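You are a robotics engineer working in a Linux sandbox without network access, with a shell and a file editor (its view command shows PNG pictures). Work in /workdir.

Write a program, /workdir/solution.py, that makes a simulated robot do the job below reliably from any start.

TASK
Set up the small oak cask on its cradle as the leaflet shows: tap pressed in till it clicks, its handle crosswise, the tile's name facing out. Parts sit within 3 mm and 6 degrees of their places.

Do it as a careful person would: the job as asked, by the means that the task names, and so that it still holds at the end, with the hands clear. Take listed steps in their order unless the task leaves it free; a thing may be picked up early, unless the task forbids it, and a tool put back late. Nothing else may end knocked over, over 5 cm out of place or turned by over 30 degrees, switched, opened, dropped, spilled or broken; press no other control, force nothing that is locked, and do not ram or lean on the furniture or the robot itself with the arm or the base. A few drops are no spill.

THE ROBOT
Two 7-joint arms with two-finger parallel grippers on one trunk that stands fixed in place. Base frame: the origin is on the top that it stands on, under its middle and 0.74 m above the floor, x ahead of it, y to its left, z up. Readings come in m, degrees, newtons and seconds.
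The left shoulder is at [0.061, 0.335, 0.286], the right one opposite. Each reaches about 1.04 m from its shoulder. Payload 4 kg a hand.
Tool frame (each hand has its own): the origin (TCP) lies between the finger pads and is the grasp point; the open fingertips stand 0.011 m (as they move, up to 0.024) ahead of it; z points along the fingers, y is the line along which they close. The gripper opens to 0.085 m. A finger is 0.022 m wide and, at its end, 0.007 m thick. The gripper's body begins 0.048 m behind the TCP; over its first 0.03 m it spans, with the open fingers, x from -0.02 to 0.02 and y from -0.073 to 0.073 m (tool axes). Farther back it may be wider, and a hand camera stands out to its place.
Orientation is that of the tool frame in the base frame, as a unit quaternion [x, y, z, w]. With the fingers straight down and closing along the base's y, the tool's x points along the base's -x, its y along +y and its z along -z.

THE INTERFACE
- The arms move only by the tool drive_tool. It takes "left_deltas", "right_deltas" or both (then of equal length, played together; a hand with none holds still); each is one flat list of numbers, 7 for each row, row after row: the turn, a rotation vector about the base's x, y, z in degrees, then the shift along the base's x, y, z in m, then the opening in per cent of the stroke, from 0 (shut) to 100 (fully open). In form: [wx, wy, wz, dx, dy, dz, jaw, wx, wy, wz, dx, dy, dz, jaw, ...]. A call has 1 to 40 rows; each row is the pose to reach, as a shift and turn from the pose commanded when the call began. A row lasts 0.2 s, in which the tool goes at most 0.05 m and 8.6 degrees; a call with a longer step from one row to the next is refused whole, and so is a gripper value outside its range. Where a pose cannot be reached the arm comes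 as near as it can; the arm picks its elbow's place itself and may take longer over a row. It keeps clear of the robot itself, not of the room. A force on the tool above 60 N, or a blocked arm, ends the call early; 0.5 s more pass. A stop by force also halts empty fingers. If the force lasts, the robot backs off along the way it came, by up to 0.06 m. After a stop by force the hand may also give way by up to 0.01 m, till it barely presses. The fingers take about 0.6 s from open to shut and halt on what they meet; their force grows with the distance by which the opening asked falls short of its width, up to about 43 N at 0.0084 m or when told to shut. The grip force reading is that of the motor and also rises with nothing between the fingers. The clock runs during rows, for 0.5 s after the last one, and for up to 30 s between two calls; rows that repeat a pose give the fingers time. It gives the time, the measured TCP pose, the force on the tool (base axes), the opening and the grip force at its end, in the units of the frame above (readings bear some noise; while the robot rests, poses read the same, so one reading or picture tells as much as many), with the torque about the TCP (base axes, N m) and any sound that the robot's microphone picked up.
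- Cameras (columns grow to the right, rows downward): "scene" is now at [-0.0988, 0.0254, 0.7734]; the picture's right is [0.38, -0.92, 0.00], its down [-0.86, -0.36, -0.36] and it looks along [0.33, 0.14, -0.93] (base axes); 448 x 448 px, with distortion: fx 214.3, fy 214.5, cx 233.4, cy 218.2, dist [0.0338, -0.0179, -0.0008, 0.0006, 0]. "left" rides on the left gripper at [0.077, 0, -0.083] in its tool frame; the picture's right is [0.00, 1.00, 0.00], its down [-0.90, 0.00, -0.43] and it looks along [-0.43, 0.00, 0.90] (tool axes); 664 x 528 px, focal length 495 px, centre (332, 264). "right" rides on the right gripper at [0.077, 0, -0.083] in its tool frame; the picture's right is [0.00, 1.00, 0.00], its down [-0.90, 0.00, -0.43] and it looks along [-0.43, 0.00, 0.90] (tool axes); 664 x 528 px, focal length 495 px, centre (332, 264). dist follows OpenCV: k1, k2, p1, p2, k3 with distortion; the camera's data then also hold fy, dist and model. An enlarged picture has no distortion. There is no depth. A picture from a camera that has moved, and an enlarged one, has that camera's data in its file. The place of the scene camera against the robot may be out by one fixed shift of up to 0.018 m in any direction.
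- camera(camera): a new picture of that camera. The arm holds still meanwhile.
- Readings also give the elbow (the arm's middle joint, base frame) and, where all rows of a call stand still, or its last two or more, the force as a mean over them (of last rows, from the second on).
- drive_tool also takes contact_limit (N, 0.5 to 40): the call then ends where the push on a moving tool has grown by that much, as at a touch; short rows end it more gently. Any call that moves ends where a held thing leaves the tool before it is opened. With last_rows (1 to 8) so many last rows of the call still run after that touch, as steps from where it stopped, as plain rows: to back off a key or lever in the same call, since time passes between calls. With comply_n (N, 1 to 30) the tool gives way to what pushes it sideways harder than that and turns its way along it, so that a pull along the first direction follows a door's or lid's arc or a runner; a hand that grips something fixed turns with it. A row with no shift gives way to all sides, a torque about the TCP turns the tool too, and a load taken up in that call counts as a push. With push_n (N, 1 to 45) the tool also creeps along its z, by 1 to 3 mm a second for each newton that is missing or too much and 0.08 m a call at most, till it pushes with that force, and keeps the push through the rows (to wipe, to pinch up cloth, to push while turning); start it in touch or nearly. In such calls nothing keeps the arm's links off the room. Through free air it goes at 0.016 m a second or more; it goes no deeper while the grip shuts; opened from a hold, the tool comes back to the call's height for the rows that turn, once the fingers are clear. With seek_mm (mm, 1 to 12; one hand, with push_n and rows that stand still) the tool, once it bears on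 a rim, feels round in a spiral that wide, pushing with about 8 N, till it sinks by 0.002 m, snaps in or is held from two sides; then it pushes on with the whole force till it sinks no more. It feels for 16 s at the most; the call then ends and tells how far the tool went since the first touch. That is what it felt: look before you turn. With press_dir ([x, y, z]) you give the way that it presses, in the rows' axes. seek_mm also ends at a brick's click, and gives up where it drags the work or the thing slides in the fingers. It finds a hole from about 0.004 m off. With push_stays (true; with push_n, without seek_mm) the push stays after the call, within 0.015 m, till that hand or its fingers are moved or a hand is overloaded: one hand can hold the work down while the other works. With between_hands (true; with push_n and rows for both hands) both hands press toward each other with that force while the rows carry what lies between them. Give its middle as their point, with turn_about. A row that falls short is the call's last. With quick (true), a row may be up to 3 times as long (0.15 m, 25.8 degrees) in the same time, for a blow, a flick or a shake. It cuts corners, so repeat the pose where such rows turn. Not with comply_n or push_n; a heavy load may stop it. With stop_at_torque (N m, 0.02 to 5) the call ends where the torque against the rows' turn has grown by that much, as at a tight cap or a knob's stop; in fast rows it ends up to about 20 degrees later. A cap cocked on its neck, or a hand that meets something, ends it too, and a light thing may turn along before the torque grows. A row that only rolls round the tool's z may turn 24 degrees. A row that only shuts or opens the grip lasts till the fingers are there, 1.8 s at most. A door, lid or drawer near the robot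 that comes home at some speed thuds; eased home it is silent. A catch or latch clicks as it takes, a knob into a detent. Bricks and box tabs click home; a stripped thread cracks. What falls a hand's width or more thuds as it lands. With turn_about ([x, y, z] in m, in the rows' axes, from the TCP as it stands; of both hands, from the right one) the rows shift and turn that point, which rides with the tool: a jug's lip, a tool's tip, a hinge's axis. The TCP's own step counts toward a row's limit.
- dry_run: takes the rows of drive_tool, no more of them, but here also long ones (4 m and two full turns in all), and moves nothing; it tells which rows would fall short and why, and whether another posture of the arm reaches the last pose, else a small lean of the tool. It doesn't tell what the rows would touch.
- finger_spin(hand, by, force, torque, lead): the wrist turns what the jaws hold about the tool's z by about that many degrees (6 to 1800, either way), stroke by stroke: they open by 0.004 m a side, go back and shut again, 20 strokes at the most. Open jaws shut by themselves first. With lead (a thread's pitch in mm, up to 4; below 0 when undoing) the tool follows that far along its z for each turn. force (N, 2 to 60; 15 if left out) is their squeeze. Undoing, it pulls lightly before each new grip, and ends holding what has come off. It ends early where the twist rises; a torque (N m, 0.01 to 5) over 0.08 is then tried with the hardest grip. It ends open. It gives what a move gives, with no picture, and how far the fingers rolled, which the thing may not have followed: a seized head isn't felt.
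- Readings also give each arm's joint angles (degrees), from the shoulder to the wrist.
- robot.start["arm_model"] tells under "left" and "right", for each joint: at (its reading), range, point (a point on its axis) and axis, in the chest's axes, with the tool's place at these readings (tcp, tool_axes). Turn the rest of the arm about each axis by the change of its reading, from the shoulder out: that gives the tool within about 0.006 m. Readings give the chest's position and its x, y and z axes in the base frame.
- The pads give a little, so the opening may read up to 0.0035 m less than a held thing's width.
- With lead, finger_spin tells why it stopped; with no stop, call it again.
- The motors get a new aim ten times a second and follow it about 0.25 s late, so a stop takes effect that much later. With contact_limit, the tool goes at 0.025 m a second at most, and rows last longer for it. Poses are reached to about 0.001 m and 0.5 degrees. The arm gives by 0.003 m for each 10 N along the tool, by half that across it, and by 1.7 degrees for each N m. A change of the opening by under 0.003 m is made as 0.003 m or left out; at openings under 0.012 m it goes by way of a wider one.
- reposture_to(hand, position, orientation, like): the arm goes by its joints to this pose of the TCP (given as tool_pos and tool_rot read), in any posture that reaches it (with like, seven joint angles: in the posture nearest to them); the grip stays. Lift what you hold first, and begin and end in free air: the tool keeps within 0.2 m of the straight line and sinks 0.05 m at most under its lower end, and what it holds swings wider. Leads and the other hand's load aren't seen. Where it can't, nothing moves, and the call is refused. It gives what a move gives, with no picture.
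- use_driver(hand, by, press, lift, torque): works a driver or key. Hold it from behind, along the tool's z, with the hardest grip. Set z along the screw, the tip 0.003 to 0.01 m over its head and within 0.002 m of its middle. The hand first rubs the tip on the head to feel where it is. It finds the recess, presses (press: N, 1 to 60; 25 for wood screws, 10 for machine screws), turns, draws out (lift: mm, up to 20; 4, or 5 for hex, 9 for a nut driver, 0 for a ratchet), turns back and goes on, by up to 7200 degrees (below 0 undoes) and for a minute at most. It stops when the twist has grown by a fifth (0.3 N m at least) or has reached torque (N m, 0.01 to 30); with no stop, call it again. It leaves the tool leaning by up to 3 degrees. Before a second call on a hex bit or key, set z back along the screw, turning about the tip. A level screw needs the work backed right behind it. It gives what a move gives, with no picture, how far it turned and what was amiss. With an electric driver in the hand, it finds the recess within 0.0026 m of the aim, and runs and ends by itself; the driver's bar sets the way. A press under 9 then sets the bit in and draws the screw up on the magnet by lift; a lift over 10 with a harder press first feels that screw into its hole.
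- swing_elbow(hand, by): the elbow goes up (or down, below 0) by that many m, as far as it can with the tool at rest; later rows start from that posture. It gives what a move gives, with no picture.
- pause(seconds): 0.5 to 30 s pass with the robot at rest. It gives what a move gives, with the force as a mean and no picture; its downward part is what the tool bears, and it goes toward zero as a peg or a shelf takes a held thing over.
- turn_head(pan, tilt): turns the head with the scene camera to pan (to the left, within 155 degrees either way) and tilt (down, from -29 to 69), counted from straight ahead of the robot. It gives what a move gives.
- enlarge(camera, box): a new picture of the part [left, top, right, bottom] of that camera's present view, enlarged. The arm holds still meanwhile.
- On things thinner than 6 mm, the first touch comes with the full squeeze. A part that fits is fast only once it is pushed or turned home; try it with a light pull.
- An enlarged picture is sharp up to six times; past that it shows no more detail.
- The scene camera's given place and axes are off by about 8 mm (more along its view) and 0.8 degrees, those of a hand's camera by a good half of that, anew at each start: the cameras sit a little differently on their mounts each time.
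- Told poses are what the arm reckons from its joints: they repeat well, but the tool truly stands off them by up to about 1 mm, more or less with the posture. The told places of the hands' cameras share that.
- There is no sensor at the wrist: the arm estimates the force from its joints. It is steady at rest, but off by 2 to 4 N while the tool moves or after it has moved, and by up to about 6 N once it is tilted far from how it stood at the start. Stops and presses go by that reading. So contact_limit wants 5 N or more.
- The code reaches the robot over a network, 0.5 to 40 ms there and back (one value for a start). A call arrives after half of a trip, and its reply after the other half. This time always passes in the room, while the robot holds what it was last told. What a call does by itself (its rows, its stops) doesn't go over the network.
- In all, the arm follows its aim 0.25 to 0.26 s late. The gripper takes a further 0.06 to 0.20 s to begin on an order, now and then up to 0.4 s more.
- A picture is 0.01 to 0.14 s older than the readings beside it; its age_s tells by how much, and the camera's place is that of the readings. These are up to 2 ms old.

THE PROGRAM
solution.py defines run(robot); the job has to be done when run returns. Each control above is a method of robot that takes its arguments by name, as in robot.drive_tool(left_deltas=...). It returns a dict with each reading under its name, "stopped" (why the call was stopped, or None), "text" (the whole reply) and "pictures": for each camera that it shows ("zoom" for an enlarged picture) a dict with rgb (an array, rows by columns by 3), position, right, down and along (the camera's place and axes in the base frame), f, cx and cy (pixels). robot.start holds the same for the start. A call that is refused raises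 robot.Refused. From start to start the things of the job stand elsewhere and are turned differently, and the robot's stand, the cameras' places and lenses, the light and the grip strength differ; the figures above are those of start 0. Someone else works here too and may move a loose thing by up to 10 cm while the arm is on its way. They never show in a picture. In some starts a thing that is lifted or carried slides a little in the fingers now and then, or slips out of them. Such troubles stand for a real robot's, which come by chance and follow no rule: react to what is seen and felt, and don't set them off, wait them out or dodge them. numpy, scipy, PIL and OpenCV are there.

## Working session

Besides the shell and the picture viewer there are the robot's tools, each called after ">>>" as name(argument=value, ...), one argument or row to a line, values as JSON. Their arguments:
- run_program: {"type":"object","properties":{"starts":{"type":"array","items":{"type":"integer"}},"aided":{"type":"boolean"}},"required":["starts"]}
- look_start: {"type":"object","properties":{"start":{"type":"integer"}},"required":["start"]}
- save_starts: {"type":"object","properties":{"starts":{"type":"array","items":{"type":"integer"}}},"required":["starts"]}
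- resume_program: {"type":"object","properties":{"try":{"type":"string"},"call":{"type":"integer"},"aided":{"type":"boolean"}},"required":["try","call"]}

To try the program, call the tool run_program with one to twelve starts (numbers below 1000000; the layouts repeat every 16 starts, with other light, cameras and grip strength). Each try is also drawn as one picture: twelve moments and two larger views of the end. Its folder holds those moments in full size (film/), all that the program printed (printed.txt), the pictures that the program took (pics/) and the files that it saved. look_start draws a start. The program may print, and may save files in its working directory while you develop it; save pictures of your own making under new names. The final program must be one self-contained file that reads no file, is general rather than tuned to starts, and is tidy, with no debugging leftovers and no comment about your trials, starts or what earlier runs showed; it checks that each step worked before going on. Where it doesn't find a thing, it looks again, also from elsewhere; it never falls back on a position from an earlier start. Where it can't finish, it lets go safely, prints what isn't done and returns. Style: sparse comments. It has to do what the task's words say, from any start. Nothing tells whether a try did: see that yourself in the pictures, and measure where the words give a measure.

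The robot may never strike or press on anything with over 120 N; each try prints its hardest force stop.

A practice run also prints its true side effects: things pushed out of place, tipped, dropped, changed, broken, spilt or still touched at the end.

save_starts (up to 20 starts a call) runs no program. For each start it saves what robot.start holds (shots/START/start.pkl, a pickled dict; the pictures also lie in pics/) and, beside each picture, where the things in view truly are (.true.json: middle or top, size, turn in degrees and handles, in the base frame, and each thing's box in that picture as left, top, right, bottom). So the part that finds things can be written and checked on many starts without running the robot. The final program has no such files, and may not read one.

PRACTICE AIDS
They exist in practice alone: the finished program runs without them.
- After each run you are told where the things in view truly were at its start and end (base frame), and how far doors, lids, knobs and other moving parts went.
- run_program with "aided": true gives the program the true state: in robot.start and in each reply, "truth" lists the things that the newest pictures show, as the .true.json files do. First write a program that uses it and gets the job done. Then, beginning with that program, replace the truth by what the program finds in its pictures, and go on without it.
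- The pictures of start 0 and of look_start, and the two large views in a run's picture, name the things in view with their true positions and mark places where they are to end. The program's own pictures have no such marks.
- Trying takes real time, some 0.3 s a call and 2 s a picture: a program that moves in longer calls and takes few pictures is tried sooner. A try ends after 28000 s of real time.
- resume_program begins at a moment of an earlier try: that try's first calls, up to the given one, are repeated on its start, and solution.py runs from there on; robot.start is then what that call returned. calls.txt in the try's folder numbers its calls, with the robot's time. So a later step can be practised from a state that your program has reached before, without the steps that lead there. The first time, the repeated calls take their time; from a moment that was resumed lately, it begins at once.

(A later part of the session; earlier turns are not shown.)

View /workdir/dev/m.png

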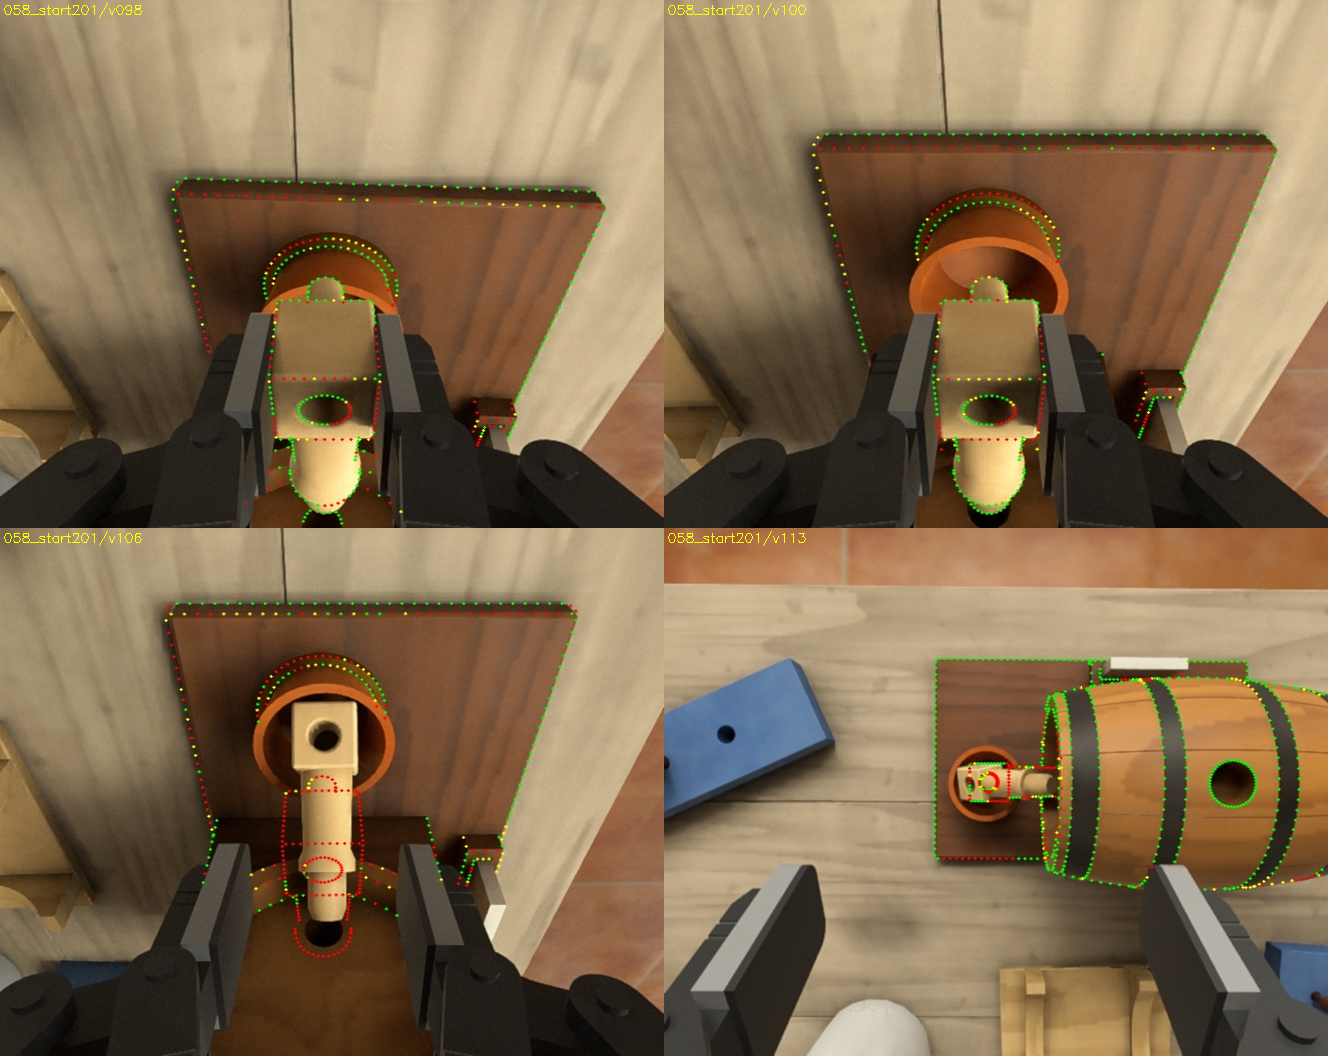

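```bash
cd /workdir; sed -n '/== seat_cask/,/== fit_part tap/p' runs/058_start193/log.txt | cut -c1-170 | grep -v '^[0-9]* see' | head -70; echo ------; sed -n '/== fit_part tap/,/== fit_part handle/p' runs/058_start199/log.txt | cut -c1-170 | grep -v '^[0-9]* see'| sed -n '20,125p'
```

```text
== seat_cask  55
== take_cask  55
== plan_cask  55
   slew 30
  56 drive r [334.8 286.3  79.9] F [0.3, -0.9, -0.7] [1.3, -2.9, -1.4] w 24.5 g 0.0 J [66 62  0 46  0 71 -6]   
  57 drive r [295.5 198.3 289.3] F [0.3, -0.8, -0.8] [0.8, -2.3, -0.5] w 24.5 g 0.1 J [65 38 -2 55  1 86 -6]   
  58 repos r [342.4  78.8 292.5] F [0.3, -0.8, -0.8] [2.3, -2.6, 1.5] w 24.5 g 0.0 J [ 18  48   0 104 -79  96  62]   
  59 repos l [394.3 336.6 297.6] F [1.8, 0.2, -1.5] [2.3, -2.6, 1.6] w 85.3 g 0.0 J [-17  13  -2  97 -14  83 -47]   
  60 drive r [192.2  14.7 198.3] F [1.8, 0.2, -1.6] [2.6, -3.7, 0.8] w 24.5 g 0.2 J [ 19  57   1 121 -66  91  89]   
      cask 0.73 moved [ 0.44  0.01  0.01 -0.01  0.   -0.23] 
  62 drive r [192.5  15.1 123. ] F [1.7, 0.3, -1.5] [2.0, -2.1, 0.5] w 24.5 g 0.0 J [ 20  69   1 117 -67  89  96]   
      cask 0.75 moved [-0.32  0.11  0.03 -0.   -0.    0.32] 
  64 drive r [186.9  38.5 123.5] F [1.8, 0.3, -1.5] [3.0, -4.5, 1.2] w 24.5 g 0.0 J [ 22  69  -1 115 -69  88  94]   
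      cask 0.88 moved [ 1.18  0.77  0.15  0.01  0.   -0.25] 
  66 drive r [187.1  38.5 123.2] F [1.9, 0.2, -1.7] [3.2, -2.9, 1.3] w 9.9 g 43.6 J [ 22  69  -1 115 -69  88  94]   
== carry_cask  66
  67 drive r [179.8  70.1 205. ] F [2.0, 0.3, -1.5] [1.5, -2.8, -4.2] w 9.6 g 43.8 J [ 32  43   4 120 -72  81  64]   
  68 drive r [341.6 135.4 244.2] F [1.9, 0.3, -1.5] [3.5, -3.4, 1.6] w 0.0 g 32.0 J [ 29  46   5  98 -78  84  44] STOP stopped in row 26 (right hand): the held thing left
!! TROUBLE in carry_cask the right hand was stopped on its way
  69 drive r [341.6 135.3 244.2] F [2.1, 0.1, -1.4] [3.5, -3.3, 1.5] w 23.9 g 0.0 J [ 29  46   5  98 -78  84  44]   
  70 drive r [341.6 109.3 259.6] F [1.7, 0.3, -1.5] [2.7, -2.8, 1.2] w 23.9 g 0.0 J [ 27  43   6 100 -75  86  44]   
!! TROUBLE in seat_cask the right hand was stopped on its way
PRINT Trying again: the right hand was stopped on its way.
== recover  70
  71 repos l [360.2 640.2 299.8] F [0.5, -0.6, 0.9] [2.7, -2.9, 1.3] w 85.3 g 0.0 J [-44  18   3  87  -1  76  17]   
  72 drive r [341.4 109.1 289.4] F [0.6, -0.7, 1.0] [3.7, -1.5, 0.2] w 23.9 g 0.1 J [ 27  40   6  99 -75  87  40]   
  73 repos r [ 400.4 -250.5  300.3] F [0.5, -0.6, 0.7] [0.5, -1.7, -0.5] w 23.9 g 0.0 J [ 16   7   4 100  -1  73  18]   
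== find_again cask 73
  74 repos r [300.1 192.6 311.6] F [0.4, -0.7, 0.8] [0.6, -1.1, 0.1] w 23.9 g 0.1 J [ 78  32   0  67  26  77 -83]   
      cask 0.16 moved [0. 0. 0. 0. 0. 0.] 
      cradle 0.87 moved [ 0.01  1.43 -0.   -0.03 -0.    0.03] 
      cask 0.97 moved [-0.12 12.51  1.23  3.59 -0.37  0.53] seat [-0.12 11.01  1.23  3.62 -0.38  0.5 ]
  76 repos r [ 399.9 -250.5  300.3] F [0.5, -0.6, 0.9] [0.1, -3.9, -0.3] w 23.9 g 0.0 J [ 16   6   4 101  -1  72  18]   
== seat_cask  76
== take_cask  76
== plan_cask  76
   slew 30
  77 drive r [ 400.  -250.3  300.2] F [0.3, -0.8, 1.0] [0.0, -3.8, -0.3] w 23.9 g 0.0 J [ 16   6   4 101  -1  72  18]   
  78 repos r [342.9  80.8 292.3] F [0.4, -0.7, 0.8] [2.3, -2.1, 1.4] w 23.9 g 0.1 J [ 18  48   0 104 -80  96  62]   
  79 repos l [393.9 338.1 298.1] F [2.3, -0.4, 0.4] [2.3, -2.0, 1.3] w 85.3 g 0.1 J [-17  13  -2  96 -14  84 -47]   
  80 drive r [342.8  64.7 237.4] F [2.4, -0.6, 0.3] [3.2, -2.4, 0.3] w 23.9 g 0.1 J [ 16  57   0 104 -78  98  73]   
      cask 0.74 moved [ 0.22 -0.9  -0.55  0.   -0.01 -0.12] 
  82 drive r [342.1  64.  160.1] F [2.5, -0.6, 0.4] [3.4, -1.3, 1.6] w 23.9 g 0.1 J [ 16  67   0 100 -77  96  80]   
      cask 0.71 moved [ 0.21  0.14  0.14 -0.    0.02  0.24] 
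  84 drive r [343.6  87.  162.6] F [2.4, -0.7, 0.4] [3.2, -5.8, 1.7] w 23.9 g 0.0 J [ 18  67  -1  98 -79  95  78]   
      cask 0.79 moved [ 1.1  -0.26  0.25 -0.   -0.01 -0.23] 
  86 drive r [343.2  87.9 162.3] F [2.3, -0.4, 0.4] [4.3, -3.0, 1.3] w 9.9 g 43.8 J [ 18  67  -1  98 -79  95  78]   
== carry_cask  86
  87 drive r [343.  116.6 245.7] F [2.3, -0.7, 0.3] [2.8, -3.2, -5.1] w 9.9 g 44.2 J [ 26  46   5 100 -77  87  48]   
  88 drive r [341.  137.4 244.3] F [2.4, -0.6, 0.2] [2.5, -2.0, -3.5] w 9.6 g 43.9 J [ 30  45   6  98 -77  83  43]   
      cradle 0.85 moved [-0.36 -1.53 -0.    0.   -0.   -0.18] 
      cask 0.91 moved [ 0.62  2.78  1.96  0.68 -0.69 -1.46] inhand [36.99 60.89 75.91]
  90 drive r [342.4  88.9 180.9] F [2.3, -0.4, 0.3] [3.4, -1.5, -1.3] w 9.6 g 43.7 J [ 19  63  -1 100 -78  93  72]   
      cradle 0.85 moved [ 0.04 -0.1  -0.    0.   -0.    0.03] 
      cask 0.94 moved [-0.04 -2.35 -3.65 -2.52 -0.64  0.5 ] inhand [38.35 58.53 78.25]
  92 drive r [342.4  75.2 164.1] F [2.3, -0.6, 0.4] [3.7, -2.0, -1.6] w 9.6 g 43.9 J [ 16  70  -2  98 -77  98  81]   
  93 drive r [342.2  74.4 162.8] F [2.2, -0.5, 0.2] [3.7, -5.5, 2.7] w 9.6 g 44.3 J [ 16  70  -2  97 -77  99  81]   
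  94 drive r [342.3  74.2 162.9] F [2.3, -0.5, 0.3] [3.6, -2.6, 0.6] w 23.6 g 0.0 J [ 16  71  -2  97 -77  99  81]   
  95 drive r [341.9  44.3 163.5] F [2.4, -0.4, 0.2] [3.3, -1.5, 0.4] w 23.6 g 0.1 J [ 13  70  -1  99 -74 100  82]   
      cradle 0.82 moved [-0.09 -0.07 -0.    0.   -0.    0.  ] 
      cask 0.94 moved [ 0.39 -0.32 -0.85 -0.45  0.02  0.11] seat [-0.02 -1.05 -0.68 -0.28 -0.05  0.27]
      cradle 0.82 moved [ 0.01  0.1  -0.    0.   -0.   -0.  ] 
      cask 0.93 moved [ 0.02 -0.05 -0.18  0.01 -0.04  0.03] seat [ 0.01 -0.15 -0.18  0.01 -0.04  0.03]
== fit_part tap 96
------
      cradle 0.94 moved [ 1.11 -1.4   0.   -0.01 -0.01  0.27] 
      cask 0.87 moved [ 0.74 -0.71  0.99 -0.02  0.13 -0.17] seat [-0.29 -1.19  0.08 -0.27  0.04 -0.04]
  91 drive r [235.3 144.1 195.4] F [-0.7, -0.2, -1.9] [0.7, -1.9, -0.7] w 63.6 g 0.1 J [  68   26    1   95   -5   50 -154]   
  92 drive r [235.4 145.  188.9] F [-0.9, -0.3, -1.8] [0.6, -4.5, 8.4] w 64.4 g 2.0 J [  68   27    1   95   -5   49 -154]   
  93 drive r [235.6 144.8 189.1] F [-0.8, -0.2, -2.0] [-1.4, -4.5, 22.7] w 63.6 g 9.5 J [  67   27    0   96   -6   49 -154]   
  94 drive r [235.3 144.8 186.7] F [-0.8, -0.3, -1.9] [-2.7, -4.2, 30.0] w 68.5 g 17.6 J [  67   27    0   96   -6   48 -153]   
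  95 drive r [235.1 144.9 186.6] F [-0.8, -0.3, -1.9] [-1.7, -7.5, 41.0] w 68.5 g 24.0 J [  67   27    0   96   -6   48 -153]   
  96 drive r [234.9 144.8 186.6] F [-0.8, -0.2, -1.9] [-1.0, -2.2, 42.0] w 68.7 g 25.7 J [  67   27    0   96   -6   47 -153]   
== set_in tap 96
  97 drive l [235.4 345.6 103.4] F [-0.3, -1.1, -0.1] [-1.0, -2.1, 42.0] w 23.9 g 43.1 J [-62  36 -11 135 153 -50 -14]   
      cradle 0.77 moved [-1.24  0.9  -0.   -0.01  0.   -0.21] 
      cask 0.81 moved [-0.98  1.67 -0.05  0.31 -0.09 -0.12] seat [-0.03 -0.44  0.02  0.05 -0.05  0.04]
      tap 0.73 moved [ 2.68 -0.13 -6.45  0.82  2.51 -0.43] inhand [-1.54 -0.17 24.41]
  99 drive l [234.9 327.8 109.6] F [-0.1, -0.1, -1.8] [-1.0, -2.1, 42.0] w 23.9 g 42.3 J [-61  36 -12 136 151 -50 -14]   
      cradle 0.98 moved [ 0.19  0.5  -0.01 -0.02 -0.    0.03] 
      cask 0.78 moved [ 0.07 -0.06  0.05 -0.21  0.05  0.03] seat [-0.15 -1.06  0.09 -0.13  0.    0.04]
      tap 0.73 moved [-0.13  0.17  0.31 -0.1  -0.08 -0.06] inhand [-1.61 -0.14 24.5 ]
  101 drive l [235.  323.3 109.6] F [-0.5, 0.3, -0.8] [-1.1, -2.1, 41.9] w 23.9 g 43.1 J [-61  36 -12 137 151 -50 -14]   
  102 drive l [235.5 319.2 109.2] F [-3.9, 10.6, 1.7] [-1.1, -2.2, 42.0] w 23.9 g 43.4 J [-61  36 -13 138 150 -49 -14]   
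  103 drive l [235.1 327.4 109.4] F [0.2, -1.6, -1.9] [-1.1, -2.2, 42.0] w 23.9 g 42.6 J [-61  36 -12 136 151 -50 -14]   
      cradle 0.96 moved [ 0.02  0.1  -0.01 -0.02 -0.   -0.01] 
      cask 0.82 moved [-0.02  0.16  0.    0.01  0.03 -0.01] seat [-0.18 -1.05  0.09 -0.1   0.03  0.04]
      tap 0.71 moved [-0.3  -0.23  0.14  0.06  0.04  0.04] inhand [-1.51 -0.14 24.33]
  105 drive l [235.2 323.6 109. ] F [0.0, -0.3, -1.3] [-1.1, -2.1, 42.1] w 23.9 g 42.6 J [-61  36 -12 137 150 -50 -14]   
  106 drive l [235.1 319.  109.6] F [-2.4, 11.0, 0.7] [-1.0, -2.3, 42.1] w 23.9 g 43.1 J [-60  36 -12 138 150 -49 -14]   
  107 drive l [235.4 328.  108.9] F [1.0, -1.4, 0.4] [-1.1, -2.4, 42.2] w 23.9 g 43.0 J [-60  36 -11 136 151 -51 -14]   
      cradle 0.98 moved [-0.16 -0.47 -0.01 -0.02 -0.   -0.04] 
      cask 0.80 moved [-0.1  -0.44 -0.03 -0.04  0.02 -0.02] seat [-0.11 -1.07  0.07 -0.11  0.05  0.06]
      tap 0.77 moved [ 0.72  0.08 -0.11 -0.   -0.19  0.03] inhand [-1.62 -0.13 24.47]
  109 drive l [234.8 323.2 110.8] F [1.3, 0.1, -2.0] [-1.0, -2.2, 42.1] w 23.9 g 42.9 J [-61  36 -12 137 150 -50 -14]   
  110 drive l [235.8 318.7 111.7] F [-1.7, 11.2, 1.8] [-1.0, -2.3, 42.2] w 23.9 g 42.7 J [-60  35 -13 138 150 -49 -15]   
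  111 drive l [234.9 328.6 109.1] F [0.5, -1.1, -1.6] [-0.9, -2.1, 42.2] w 23.9 g 42.0 J [-61  36 -12 136 151 -51 -14]   
      cradle 0.97 moved [-0.11 -0.14 -0.01 -0.02 -0.   -0.01] 
      cask 0.81 moved [-0.13 -0.05 -0.01  0.   -0.   -0.01] seat [-0.13 -1.02  0.06 -0.09  0.05  0.06]
      tap 0.78 moved [-0.13 -0.17  0.12 -0.1   0.05  0.07] inhand [-1.58 -0.11 24.41]
  113 drive l [235.4 323.  107.1] F [0.6, 0.5, -1.0] [-0.9, -2.0, 42.1] w 23.9 g 43.3 J [-60  36 -12 137 150 -49 -14]   
  114 drive l [235.  313.6 107. ] F [0.3, 0.4, -2.2] [-0.9, -2.0, 42.0] w 23.9 g 42.7 J [-60  37 -13 138 149 -48 -13]   
  115 drive l [235.4 302.4 107.3] F [-0.9, 2.6, -5.0] [-0.7, -2.7, 42.1] w 23.9 g 42.8 J [-59  36 -14 140 147 -46 -13]   
  116 drive l [234.6 301.6 108. ] F [-0.1, 0.4, -1.4] [-0.5, -2.5, 42.1] w 37.7 g 0.1 J [-59  36 -14 140 147 -46 -13]   
  117 drive l [234.9 331.3 135.5] F [0.5, -2.8, -0.8] [-0.5, -2.5, 42.2] w 37.7 g 0.0 J [-62  31 -12 135 153 -56 -17]   
      cradle 0.85 moved [-0.02 -0.02 -0.01 -0.01 -0.    0.03] 
      cask 0.79 moved [-0.04  0.18 -0.07 -0.06 -0.14 -0.01] seat [-0.15 -0.85 -0.   -0.13 -0.09  0.01]
      tap 0.80 moved [-2.5   0.23  0.23 -0.22 -0.86 -0.67] seat [-2.12  0.42 -1.2  -0.49 -0.53 -0.66]
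== hold_down  118
== press_home tap 118
  119 drive l [235.  350.5 120.4] F [0.4, -2.0, -0.5] [-0.5, -2.4, 42.3] w 0.0 g 34.3 J [-62  33 -11 134 154 -54 -16]   
  120 drive l [234.4 329.1  99.8] F [-0.7, 0.6, -0.8] [-0.6, -2.4, 42.2] w 0.0 g 33.9 J [-61  36 -12 138 150 -47 -13]   
  121 drive l [235.5 324.   98.8] F [1.0, 3.7, -0.9] [-0.6, -2.5, 42.2] w 0.0 g 32.7 J [-60  36 -13 138 150 -46 -13]   
  122 drive l [237.  323.8  98.9] [234.8 144.7 186.3] F [-0.2, 9.7, -1.1] [0.8, -2.3, 41.9] w 0.0 g 32.8 J [-60  36 -13 138 150 -45 -13]   
  123 drive l [238.1 323.2  98.6] [234.7 144.6 186.2] F [-2.3, 15.7, -1.0] [0.0, -5.2, 44.5] w 0.0 g 33.5 J [-60  36 -13 139 149 -45 -13]   
  124 drive l [238.2 322.9  98.6] [234.  144.9 185.7] F [-1.6, 20.4, -0.6] [1.6, -12.4, 44.1] w 0.0 g 33.1 J [-60  35 -13 139 149 -45 -13]   
  125 drive l [238.1 322.6  98.7] [234.1 144.8 185.7] F [-2.3, 27.8, 0.6] [-0.2, -16.9, 44.5] w 0.0 g 32.6 J [-59  35 -13 139 149 -44 -13]   
  126 drive l [238.1 322.4  98.8] [234.  144.9 185.4] F [-4.1, 33.7, 2.7] [0.0, -23.9, 46.3] w 0.0 g 33.0 J [-59  34 -13 139 149 -44 -13]   
  127 drive l [237.8 322.1  98.8] [234.1 144.9 185.5] F [-3.4, 34.2, 3.4] [1.1, -25.9, 44.2] w 0.0 g 33.0 J [-59  34 -13 140 148 -44 -13]   
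  128 drive l [237.1 321.5  98.7] [234.2 144.8 185.6] F [-6.5, 38.8, 8.1] [-0.2, -28.0, 44.9] w 0.0 g 32.7 J [-59  33 -14 141 148 -42 -13]   
  129 drive l [236.6 321.   98.6] [234.2 144.7 185.6] F [-6.4, 40.5, 11.7] [1.4, -26.7, 43.0] w 0.0 g 33.3 J [-60  32 -15 142 148 -41 -14]   
  130 drive l [233.5 320.9 103.6] [234.5 143.9 186.3] F [0.3, 24.2, -1.9] [0.5, -12.2, 41.6] w 0.0 g 32.9 J [-60  31 -14 142 148 -42 -14]   
  131 drive l [232.4 320.3 110.5] [234.4 140.8 186.3] F [3.9, 20.1, -5.0] [-0.3, -9.4, 40.6] w 0.0 g 33.1 J [-61  32 -14 140 149 -46 -14]   
  132 drive l [230.9 321.3 111.1] [234.2 139.5 186.2] F [4.0, 9.6, -3.1] [0.9, -4.7, 39.7] w 0.0 g 32.6 J [-61  33 -13 139 150 -47 -14]   
  133 drive l [231.1 321.6 110.8] [234.  139.8 186.1] F [1.8, 3.3, -2.3] [0.6, -2.5, 41.8] w 0.0 g 33.0 J [-61  33 -13 139 150 -48 -14]   
  134 drive l [234.8 351.  120.8] F [0.4, -2.0, -1.4] [0.1, 0.5, 42.3] w 0.0 g 34.5 J [-62  33 -10 134 154 -55 -15]   
  135 drive l [234.8 350.9 120.9] F [0.3, -2.0, -1.4] [0.1, 0.7, 42.2] w 44.4 g 0.1 J [-62  33 -10 134 154 -55 -15]   
!! TROUBLE in press_home the tap did not click
!! TROUBLE in fit_part the tap did not click
PRINT Trying again: the tap did not click.
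== recover  135
  136 drive l [234.7 350.5 290.4] F [-0.3, -0.5, -1.4] [0.1, 0.9, 42.2] w 44.4 g 0.0 J [-63   8 -10 121 156 -90 -29]   
  137 repos l [360.3 639.4 300.4] F [-0.8, 0.7, -1.1] [-0.1, 1.0, 42.3] w 44.4 g 0.0 J [-46  18   0  87   0  76  16]   
  138 drive r [233.7 141.2 191.8] F [-0.1, 0.8, -1.4] [0.1, -2.5, 2.2] w 74.8 g 0.0 J [  68   26    2   95   -6   50 -154]   
  139 drive r [233.7 140.7 290.5] F [-0.3, 0.8, -1.4] [0.3, -1.7, 1.6] w 74.8 g 0.0 J [  69   21    2   84   -5   66 -155]   
  140 repos r [ 400.2 -250.2  300.4] F [-0.2, 0.8, -1.2] [0.3, -2.3, 0.7] w 74.8 g 0.0 J [ 15   6   2 101  -1  72  18]   
== fit_part tap 140
== hold_down  140
  141 drive r [ 400.3 -250.1  300.4] F [-0.2, 0.8, -1.2] [0.3, -2.3, 0.8] w 63.6 g 0.0 J [ 15   6   2 101  -1  72  18]   
  142 repos r [234.  135.4 290.1] F [-0.2, 0.7, -1.2] [-1.6, 0.3, -1.9] w 63.6 g 0.0 J [  67   20    0   85   -4   66 -156]   
  143 drive r [234.3 134.5 247. ] F [-0.2, 0.8, -1.3] [-0.2, -1.8, 1.7] w 63.6 g 0.0 J [  67   22    0   91   -4   58 -155]   
      cradle 0.96 moved [ 0.63 -2.48 -0.    0.   -0.01  0.04] 
      cask 0.88 moved [ 0.46 -2.33  0.08  0.11  0.13  0.02] seat [-0.29 -0.7   0.09 -0.02  0.06 -0.01]
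  145 drive r [234.2 142.9 195.3] F [-0.2, 0.7, -1.2] [1.6, -1.0, 1.2] w 63.6 g 0.0 J [  67   26    0   95   -5   50 -154]   
  146 drive r [234.7 143.4 188.8] F [-0.3, 0.7, -1.3] [-1.1, -2.5, 9.0] w 64.4 g 2.1 J [  67   27    0   96   -5   48 -154]   
  147 drive r [234.6 143.3 188.9] F [-0.3, 0.7, -1.1] [-1.2, -4.6, 22.2] w 64.0 g 10.7 J [  67   26    0   96   -5   48 -154]   
  148 drive r [233.6 143.1 189.9] F [-0.2, 0.7, -1.1] [0.0, -1.2, 32.6] w 60.8 g 3.9 J [  68   26    0   97   -5   47 -154]   
  149 drive r [233.1 143.6 187.2] F [-0.3, 0.8, -1.1] [-2.5, -8.7, 42.7] w 67.6 g 19.8 J [  68   26    0   97   -5   46 -155]   
  150 drive r [232.9 143.5 187.1] F [-0.4, 0.8, -1.2] [1.3, -1.4, 41.6] w 68.0 g 21.5 J [  68   26    0   98   -5   45 -154]   
== press_home tap 150
  151 drive l [235.2 348.4 120.7] F [0.3, 0.9, -0.3] [1.3, -1.3, 41.5] w 0.0 g 33.9 J [-71  34 -23 134 -21  51 156]   
  152 drive l [234.7 327.1  99.1] F [0.0, -0.7, -0.5] [1.4, -1.3, 41.5] w 0.0 g 33.8 J [-69  38 -24 138 -23  43 158]   
  153 drive l [236.1 323.4  99.6] F [0.4, 6.4, 0.0] [1.2, -1.3, 41.7] w 0.0 g 33.3 J [-69  38 -24 138 -24  42 158]   
  154 drive l [236.6 323.   99.8] [232.7 143.5 187. ] F [0.5, 7.6, 1.0] [0.6, -1.2, 44.8] w 0.0 g 32.6 J [-69  38 -25 138 -24  42 157]   
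  155 drive l [237.8 322.5 100.2] [232.3 143.4 186.6] F [-0.5, 13.1, 0.3] [1.0, -4.5, 45.5] w 0.0 g 33.1 J [-69  37 -25 138 -24  42 157]   
  156 drive l [238.1 322.  100.4] [232.3 143.5 186.4] F [-0.1, 18.9, 1.6] [-0.3, -10.8, 47.2] w 0.0 g 32.9 J [-68  37 -25 139 -24  42 157]   
  157 drive l [239.6 321.4 100.6] [232.1 143.6 186.2] F [-1.4, 26.1, 1.1] [0.0, -17.4, 47.8] w 0.0 g 33.0 J [-68  37 -25 139 -24  41 156]   
  158 drive l [239.8 321.1 100.8] [232.2 143.6 186.2] F [-1.5, 30.9, 1.2] [1.1, -20.8, 46.2] w 0.0 g 32.5 J [-68  36 -25 139 -24  41 156]   
  159 drive l [236.9 320.1 102.8] [232.4 143.5 186.3] F [-11.5, 41.0, 2.1] [0.8, -26.7, 47.1] w 0.0 g 33.3 J [-70  36 -29 139 -22  40 153]   heard: snap
  160 drive l [235.4 320.3 102.7] [232.6 143.  186.9] F [9.7, 18.3, -2.2] [2.4, -12.0, 42.1] w 0.0 g 32.8 J [-72  37 -29 140 -22  40 154]   
  161 drive l [234.9 320.7 102.8] [232.4 142.5 187. ] F [2.2, 5.1, -2.5] [3.6, -3.0, 42.6] w 0.0 g 33.5 J [-71  38 -28 139 -21  42 154]   
  162 drive l [234.8 320.8 102.9] [232.5 142.2 186.9] F [0.7, 1.4, -0.9] [1.8, -0.7, 43.8] w 0.0 g 32.9 J [-71  38 -28 138 -21  42 154]   
  163 drive l [234.9 348.3 120.1] F [-0.3, -1.9, -0.5] [1.8, -0.6, 43.8] w 0.0 g 33.6 J [-74  35 -27 134 -18  50 153]   
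  164 drive l [234.8 348.2 120.3] F [-0.4, -1.9, -0.5] [1.7, -0.6, 43.8] w 44.4 g 0.0 J [-74  35 -27 134 -18  50 153]   
      cradle 0.72 moved [-0.98 -0.73 -0.01 -0.02 -0.   -0.16] 
      cask 0.77 moved [-0.92  0.43 -0.04 -0.06 -0.14 -0.05] seat [-0.23  0.43  0.05 -0.07 -0.08  0.11]
      tap 0.82 moved [-0.43 -0.71 -0.34  0.09 -0.59 -0.26] seat [-0.03  0.04 -0.17 -0.05 -0.52 -0.21]
== fit_part handle 165
```

```bash
cd /workdir; sed -n '/== fit_part handle/,/== centre_cask/p' runs/058_start195/log.txt | cut -c1-150 | grep -v '^[0-9]* see' | grep -v 'cradle'
```

```text
== fit_part handle 121
== take handle 121
== plan handle 121
   plan: side 96.0 90.0 lean 15.0 roll 0.0
  122 drive l [335. 340. 291.] F [-0.4, -0.6, -1.0] [-0.1, -0.2, 42.5] w 43.7 g 0.1 J [-88  17 -70 110 -13  74 112]   
  123 repos l [193.6 511.  290.5] F [-1.2, -1.1, -0.7] [0.0, -0.3, 42.4] w 43.7 g 0.1 J [-79   0 -15 112  -8  81 -29]   
  124 drive l [193.8 510.8 101.3] F [0.3, 0.7, -1.7] [-0.2, -0.5, 42.6] w 43.7 g 0.1 J [-76  21 -14 132  -5  40 -30]   
      tap holder 0.97 moved [-1.14  0.11 -0.01  0.    0.01 -0.1 ] 
      handle 0.98 moved [-1.21 -0.04  0.19  0.1  -0.05 -0.04] seat [-0.08 -0.12  0.21  0.1  -0.06  0.06]
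  126 drive l [194.9 505.1  87.7] F [-0.1, -1.2, 0.3] [-0.1, -0.4, 42.5] w 58.5 g 0.1 J [-75  23 -14 134  -5  36 -30]   
  127 drive l [194.9 496.7  52.7] F [-0.5, -0.5, -0.9] [-0.1, -0.5, 42.6] w 58.5 g 0.1 J [-73  29 -13 137  -4  27 -30]   
      tap holder 0.78 moved [-0.24 -0.06 -0.01 -0.   -0.01 -0.04] 
      handle 0.96 moved [ 0.06 -0.04  0.01 -0.11  0.24  0.02] seat [ 0.22 -0.09  0.22 -0.01  0.19  0.12]
  129 drive l [194.9 496.7  53.2] F [-0.7, -0.8, -0.8] [-0.1, -0.4, 42.6] w 37.6 g 46.8 J [-73  29 -13 137  -4  27 -30]   
  130 drive l [195.3 496.5  78.1] F [0.3, -1.5, 1.0] [0.1, -0.5, 42.5] w 37.6 g 46.8 J [-74  24 -14 136  -5  33 -30]   
== hold_down  130
== set_in handle 130
  131 drive l [334.1 280.5 174.6] F [-1.6, -0.5, 0.1] [-0.1, -0.3, 42.7] w 38.0 g 47.2 J [-39  11 -40 128  -9  44 -83]   
      cask 0.60 moved [-0.25 -0.11  0.13  0.55 -0.6   0.06] seat [ 0.01 -6.3   0.08  0.16 -0.65  0.15]
      tap 0.78 moved [-0.35 -0.27  1.15  1.32 -2.23 -0.14] seat [-0.32 -0.47 -0.34  1.35 -0.62 -0.04]
      handle 0.83 moved [ 0.13  0.11 -4.01 -0.01  0.04 -0.21] inhand [ 6.55 -0.07 46.8 ]
  133 drive l [332.5 285.3 157.1] F [-0.7, -1.1, -0.6] [0.0, -0.6, 42.6] w 38.0 g 46.9 J [-42  13 -40 131 -12  38 -77]   
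      cask 0.66 moved [-0.02  0.21 -0.12 -0.43 -0.48  0.1 ] seat [-0.02 -5.99 -0.04 -0.26 -1.13  0.16]
      tap 0.74 moved [ 0.29 -0.11 -0.87  0.94 -1.66  0.55] seat [-0.02 -0.56 -0.21  1.81 -1.86  0.4 ]
      handle 0.86 moved [-0.19 -0.02 -0.07  0.08  0.05 -0.13] inhand [ 6.49 -0.01 46.9 ]
  135 drive l [332.3 286.1 150.9] F [-0.9, -1.0, -0.5] [-0.1, -0.5, 42.5] w 38.0 g 46.3 J [-45  14 -40 133 -14  36 -74]   
  136 drive l [331.9 286.1 146.6] F [-3.3, -0.8, 13.9] [0.1, -0.2, 42.4] w 38.0 g 46.9 J [-44  15 -40 133 -14  34 -74]   
  137 drive l [331.8 285.8 155.7] F [-0.8, 0.4, -0.1] [0.0, -0.4, 42.5] w 38.0 g 46.7 J [-45  14 -40 132 -14  38 -73]   
      cask 0.69 moved [-0.13 -0.02 -0.04 -0.04 -0.09  0.08] seat [-0.01 -5.8  -0.07 -0.3  -1.22  0.15]
      tap 0.75 moved [ 0.11 -0.24 -0.16  0.12 -0.31  0.  ] seat [ 0.06 -0.55 -0.25  1.84 -2.12  0.33]
      handle 0.84 moved [-0.08  0.23 -0.06 -0.03  0.02 -0.03] inhand [ 6.43 -0.01 46.95]
  139 drive l [331.6 286.6 151.1] F [-0.2, -0.7, -0.9] [-0.1, -0.5, 42.5] w 38.0 g 46.8 J [-45  14 -40 133 -15  36 -72]   
  140 drive l [332.3 286.6 146.4] F [-1.9, 1.2, 14.1] [0.0, -0.4, 42.4] w 38.0 g 46.4 J [-44  15 -39 133 -14  35 -73]   
  141 drive l [331.7 286.1 155.5] F [-0.9, 0.0, -0.6] [0.0, -0.4, 42.5] w 38.0 g 46.8 J [-45  13 -40 132 -15  37 -73]   
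      cask 0.69 moved [-0.09 -0.2   0.02  0.02  0.17 -0.09] seat [-0.08 -5.95 -0.05 -0.26 -1.05  0.13]
      tap 0.77 moved [ 0.16 -0.13  0.13  0.03  0.03 -0.04] seat [ 0.02 -0.69 -0.19  2.05 -2.12  0.37]
      handle 0.86 moved [ 0.28 -0.03  0.42 -0.03 -0.23  0.26] inhand [ 6.53  0.03 46.89]
  143 drive l [331.2 288.4 150.2] F [-0.8, -1.1, 0.2] [-0.1, -0.5, 42.5] w 38.0 g 46.9 J [-46  14 -40 133 -15  36 -71]   
  144 drive l [331.9 288.4 146.3] F [-2.1, -0.3, 15.5] [0.1, -0.3, 42.4] w 38.0 g 46.6 J [-46  15 -41 133 -13  35 -73]   
  145 drive l [331.2 286.3 155.1] F [-0.7, -0.4, -0.4] [0.0, -0.4, 42.5] w 38.0 g 47.0 J [-46  14 -41 132 -14  37 -73]   
      cask 0.61 moved [ 0.17  0.09 -0.04 -0.08 -0.07  0.08] seat [-0.04 -5.94 -0.09 -0.34 -1.13  0.15]
      tap 0.79 moved [-0.08  0.14 -0.23 -0.11  0.13  0.06] seat [-0.01 -0.59 -0.2   1.86 -1.9   0.35]
      handle 0.85 moved [-0.07 -0.23 -0.09  0.03  0.06 -0.08] inhand [ 6.51  0.01 46.92]
  147 drive l [331.4 284.4 150.7] F [-1.7, 0.5, -0.3] [0.0, -0.4, 42.5] w 38.0 g 46.8 J [-45  14 -41 133 -14  36 -74]   
  148 drive l [332.  283.6 141.4] F [-1.5, -0.7, -0.3] [0.0, -0.5, 42.5] w 38.0 g 46.7 J [-44  16 -40 134 -14  33 -73]   
  149 drive l [332.6 284.  130.3] F [-1.0, -1.5, -0.2] [0.0, -0.5, 42.5] w 38.0 g 46.3 J [-42  18 -39 134 -12  30 -75]   
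  150 drive l [332.5 284.1 129.7] F [-1.8, -0.5, 1.0] [0.1, -0.3, 42.5] w 51.3 g 0.0 J [-42  18 -39 134 -12  30 -75]   
  151 drive l [330.4 296.4 167.9] F [-0.5, -0.2, 0.6] [0.0, -0.4, 42.4] w 51.7 g 0.0 J [-48  11 -40 131 -16  41 -70]   
      cask 0.55 moved [-0.04  0.35  0.12  0.32  0.2   0.08] seat [-0.08 -5.5   0.04 -0.01 -0.93  0.21]
      tap 0.73 moved [-0.92 -0.25  0.42 -0.41  2.14 -0.27] seat [-0.44 -0.55 -0.61  1.65 -0.09  0.02]
      handle 0.98 moved [ 0.24 -0.12 -1.57 -0.16 -0.5  -0.04] seat [-2.58 -0.34 -2.49 -0.48  1.72  0.06]
== hold_down  152
== press_home handle 152
  153 drive l [329.9 286.4 188.1] F [-0.4, -0.2, -0.8] [0.1, -0.2, 42.5] w 0.0 g 38.4 J [-46   7 -41 129 -15  46 -74]   
  154 drive l [331.3 278.3 159.7] F [-0.7, -1.0, -0.3] [0.1, -0.3, 42.5] w 0.0 g 37.6 J [-42  12 -40 132 -13  38 -78]   
  155 drive l [331.8 278.8 152.3] F [-1.5, -0.5, -1.2] [0.0, -0.3, 42.3] w 0.0 g 37.1 J [-42  14 -41 132 -10  36 -80]   
  156 drive l [332.5 279.  151. ] [334.4 147.8 188.5] F [-1.9, 0.4, 10.3] [-0.9, 0.0, 44.0] w 0.0 g 36.9 J [-42  14 -41 132 -10  36 -80]   
  157 drive l [332.4 279.1 150.8] [334.3 147.8 188.5] F [-2.6, -1.6, 19.6] [0.3, 1.4, 43.4] w 0.0 g 36.8 J [-42  14 -41 132 -10  36 -80]   
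  158 drive l [330.5 278.9 152.8] [334.3 147.8 188.5] F [-1.6, -1.1, -0.4] [-1.1, 1.5, 45.0] w 0.0 g 37.8 J [-42  14 -41 132 -11  36 -80]   
  159 drive l [330.5 286.3 188.6] F [-1.0, -0.6, 0.0] [-1.0, 1.4, 44.9] w 0.0 g 37.7 J [-47   7 -42 128 -15  46 -74]   
  160 drive l [330.3 286.2 188.7] F [-0.6, -0.2, -0.8] [-1.0, 1.5, 44.9] w 58.5 g 0.0 J [-47   7 -42 129 -15  46 -74]   
      cask 0.47 moved [ 0.15 -0.39 -0.02  0.26  0.19  0.05] seat [-0.07 -6.02  0.02  0.24 -0.75  0.11]
      tap 0.70 moved [ 0.12  0.07  0.52 -0.48  0.46  0.15] seat [-0.59 -0.46 -0.59  1.35  0.12  0.14]
      handle 0.96 moved [-0.13  0.07  0.01  0.15  0.1   0.22] seat [-2.67 -0.27 -2.97 -0.81  2.28  0.12]
!! TROUBLE in fit_part the handle does not sit right
PRINT Trying again: the handle does not sit right.
== recover  161
  162 drive l [329.9 285.8 290.1] F [-0.9, -0.4, -0.3] [-1.1, 1.5, 44.9] w 58.5 g 0.0 J [-50  -5 -38 116 -20  70 -70]   
  163 repos l [359.8 640.6 299.9] F [-1.5, 0.0, -0.1] [-0.9, 1.3, 44.8] w 58.5 g 0.1 J [-45  18   1  87   0  76  16]   
  164 drive r [335.1 147.7 193.1] F [-1.5, 0.1, -0.2] [0.2, 0.6, 1.7] w 74.9 g 0.1 J [  58   32    1   84   -7   55 -143]   
  165 drive r [335.1 147.2 288.6] F [-1.5, 0.1, -0.1] [-1.6, -1.1, -1.2] w 74.9 g 0.1 J [  58   28    2   74   -6   70 -144]   
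  166 repos r [ 399.7 -250.   300.2] F [-1.6, 0.1, -0.1] [-1.1, -1.6, 2.8] w 74.9 g 0.0 J [ 11   7  -2 101   0  73  16]   
== find_again cask 166
  167 repos r [301.3 162.4 312.4] F [-1.5, 0.2, -0.1] [0.4, 0.1, 0.4] w 74.9 g 0.1 J [ 77  28  -1  74  27  74 -84]   
      cask 0.97 moved [-0.12 -1.28  0.36 -2.06  0.69 -0.08] seat [-0.2  -1.01  0.36 -2.06  0.69 -0.09]
      cask 0.97 moved [-0.29 -7.39  0.13 -1.82 -0.04  0.01] seat [-0.26 -6.39  0.13 -1.84 -0.03 -0.03]
  169 repos r [ 400.  -250.3  300.2] F [-1.6, 0.2, -0.1] [-1.0, -0.3, 0.8] w 74.9 g 0.1 J [ 18   7   5 101  -1  73  18]   
== fit_part handle 169
== hold_down  169
  170 drive r [ 400.  -250.2  300.2] F [-1.6, 0.2, -0.1] [-0.9, -0.3, 0.7] w 63.5 g 0.1 J [ 18   7   5 101  -1  73  18]   
  171 repos r [336.4 128.  289.7] F [-1.5, 0.2, -0.1] [1.7, 0.1, 0.9] w 63.5 g 0.0 J [  57   27    2   75   -6   71 -144]   
  172 drive r [335.5 127.9 248.6] F [-1.6, 0.1, -0.2] [1.3, 0.2, 2.6] w 63.5 g 0.1 J [  57   28    2   80   -6   65 -143]   
      cask 0.93 moved [ 0.38  1.27  0.58  0.01 -0.07 -0.08] seat [-0.01 -1.24  0.49  0.01 -0.07 -0.1 ]
  174 drive r [334.5 138.8 196.4] F [-1.6, 0.2, -0.1] [-0.4, -0.7, 0.9] w 63.5 g 0.1 J [  58   32    2   84   -6   57 -143]   
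  175 drive r [335.6 138.1 189.2] F [-1.6, 0.2, -0.2] [-1.5, -1.7, 5.3] w 63.8 g 1.4 J [  58   33    2   85   -6   56 -143]   
  176 drive r [335.7 138.2 189.1] F [-1.6, 0.1, -0.1] [-2.8, -5.0, 20.0] w 63.8 g 11.5 J [  58   32    1   85   -7   56 -143]   
  177 drive r [335.4 138.8 189.9] F [-1.5, -0.2, 0.0] [0.7, -2.0, 5.5] w 63.1 g 4.7 J [  58   32    2   85   -7   55 -143] STOP stopped in row 4 (righ
  178 drive r [335.3 138.5 189.7] F [-1.5, -0.2, 0.0] [-4.7, -5.9, 19.7] w 63.1 g 8.0 J [  58   32    2   86   -7   54 -142]   
  179 drive r [335.  138.3 189.2] F [-1.5, -0.3, 0.0] [-3.9, -5.6, 30.7] w 63.8 g 11.0 J [  58   32    2   87   -7   54 -142]   
  180 drive r [334.  138.5 188.2] F [-1.5, -0.3, 0.0] [-2.5, -3.0, 37.4] w 66.5 g 16.0 J [  58   31    2   87   -7   53 -142]   
  181 drive r [333.7 138.5 187.9] F [-1.5, -0.3, 0.0] [-3.2, -2.9, 43.3] w 67.6 g 19.3 J [  58   31    2   88   -7   52 -142]   
== straighten handle 181
== plan handle 181
   plan: side 90.0 90.0 lean 0.0 roll 0.0
  182 repos l [332.  280.1 290.3] F [0.1, 0.2, -0.3] [-2.8, -2.5, 43.0] w 58.5 g 0.0 J [  4  -5  -2 114  -5  68 -94]   
  183 drive l [331.3 280.6 172.6] F [-1.5, -0.2, 0.3] [-2.9, -2.5, 43.1] w 58.5 g 0.2 J [  4   6  -2 130  -5  42 -94]   
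      cask 0.83 moved [-0.34  2.03 -0.88  0.2  -0.98  0.12] seat [ 0.32  0.68 -0.38  0.22 -1.06  0.21]
      tap 0.89 moved [-1.69 -0.05  0.03  0.68 -0.42 -0.22] seat [-0.15 -0.37 -0.09  1.05 -0.51 -0.21]
      handle 0.89 moved [ 3.97  0.13  4.39 -1.07 -2.17  0.12] seat [-0.17 -0.06  1.24 -1.19 -0.32  0.5 ]
  185 drive l [331.3 279.8 162.6] F [-0.5, -1.0, 0.4] [-2.8, -2.5, 43.0] w 58.5 g 0.1 J [  6   6  -3 132  -2  39 -98]   
  186 drive l [332.5 279.3 127.3] F [0.5, -0.1, -0.2] [-2.7, -2.3, 42.9] w 58.5 g 0.1 J [  6  12  -3 135  -2  30 -98]   
      cask 0.64 moved [ 0.57  0.14  0.07 -0.85 -0.59  0.57] seat [ 1.17  0.47 -0.31 -0.62 -1.65  0.64]
      tap 0.82 moved [ 0.39 -0.07 -1.58  0.19 -0.39  0.05] seat [-0.01 -0.11 -0.02  0.65 -0.06 -0.74]
      handle 0.92 moved [ 0.41  0.32 -0.8   0.17 -0.35 -0.15] seat [ 0.66  0.19  2.02 -0.83 -1.06  0.3 ]
  188 drive l [332.7 279.3 127.3] F [-1.7, 0.0, 0.0] [-2.6, -2.3, 42.9] w 38.0 g 46.8 J [  7  12  -2 135  -2  30 -99]   
  189 drive l [333.2 279.6 126.7] F [-4.2, 0.3, 9.2] [-2.5, -2.1, 42.8] w 38.0 g 46.5 J [  5  12  -3 134  -3  31 -96]   
  190 drive l [333.3 279.6 127.1] F [-1.0, 0.0, 0.6] [-2.5, -2.0, 42.9] w 51.3 g 0.0 J [  5  12  -3 134  -3  31 -96]   
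  191 drive l [330.9 281.2 166.8] F [-1.2, -1.0, -1.0] [-2.3, -2.0, 42.8] w 51.3 g 0.0 J [  4   6  -3 131  -4  40 -95]   
      cask 0.92 moved [-0.68  0.15 -0.37  0.97  0.69 -0.55] seat [ 0.3   0.67 -0.69  0.36 -0.97  0.21]
      tap 0.90 moved [-0.7  -0.08  1.51 -0.4   0.49 -0.  ] seat [-0.13 -0.34 -0.11  0.95 -0.52 -0.18]
      handle 0.80 moved [ 0.2  -0.64  1.4  -1.16 -0.77  0.22] seat [-0.14  0.02  1.29 -1.49 -0.59 -0.01]
== hold_down  192
== press_home handle 192
  193 drive l [332.1 282.3 186.5] F [-1.8, 0.4, -0.8] [-2.4, -1.7, 42.7] w 0.0 g 36.8 J [  5   4  -3 128  -3  46 -96]   
  194 drive l [332.8 280.2 156.4] F [-0.7, 0.4, 0.8] [-2.2, -1.7, 42.7] w 0.0 g 37.1 J [  6   8  -3 131  -2  39 -97]   
  195 drive l [333.2 280.2 150.6] F [-0.4, 0.8, 1.6] [-2.1, -1.7, 42.5] w 0.0 g 36.7 J [  6   9  -3 132  -2  37 -97]   
  196 drive l [334.6 280.3 150.5] [334.  138.9 187.7] F [-2.7, 1.4, 12.5] [-1.9, -1.8, 44.3] w 0.0 g 37.4 J [  6   9  -3 132  -2  37 -97]   
  197 drive l [334.4 280.3 150.5] [334.2 138.8 187.9] F [-2.3, 0.5, 17.0] [0.8, -0.7, 44.3] w 0.0 g 37.0 J [  6   9  -3 132  -2  37 -97]   
  198 drive l [331.9 280.6 151.1] [334.2 138.8 187.9] F [0.2, 0.5, -0.7] [0.7, -0.8, 44.4] w 0.0 g 36.8 J [  6   8  -3 132  -2  37 -97]   
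  199 drive l [332.  281.7 186.7] F [-2.0, 0.3, 0.2] [0.5, -0.8, 44.5] w 0.0 g 36.7 J [  5   4  -3 128  -3  46 -96]   
  200 drive l [331.8 281.4 187. ] F [-1.7, -0.4, 0.3] [0.5, -0.9, 44.3] w 58.1 g 0.1 J [  5   4  -3 128  -2  46 -97]   
      cask 0.88 moved [ 0.36  0.83  0.95 -0.25 -0.29 -0.01] seat [ 0.09  2.25  0.31  0.13 -1.27  0.13]
      tap 0.90 moved [-0.64  0.54  0.44  0.35  0.28 -0.08] seat [-0.05 -0.33 -0.12  1.01  0.01 -0.24]
      handle 0.91 moved [ 0.24 -0.29 -0.14  0.09  0.11  0.08] seat [-0.57  0.29  0.73 -1.05 -0.19  0.15]
== centre_cask  201
```

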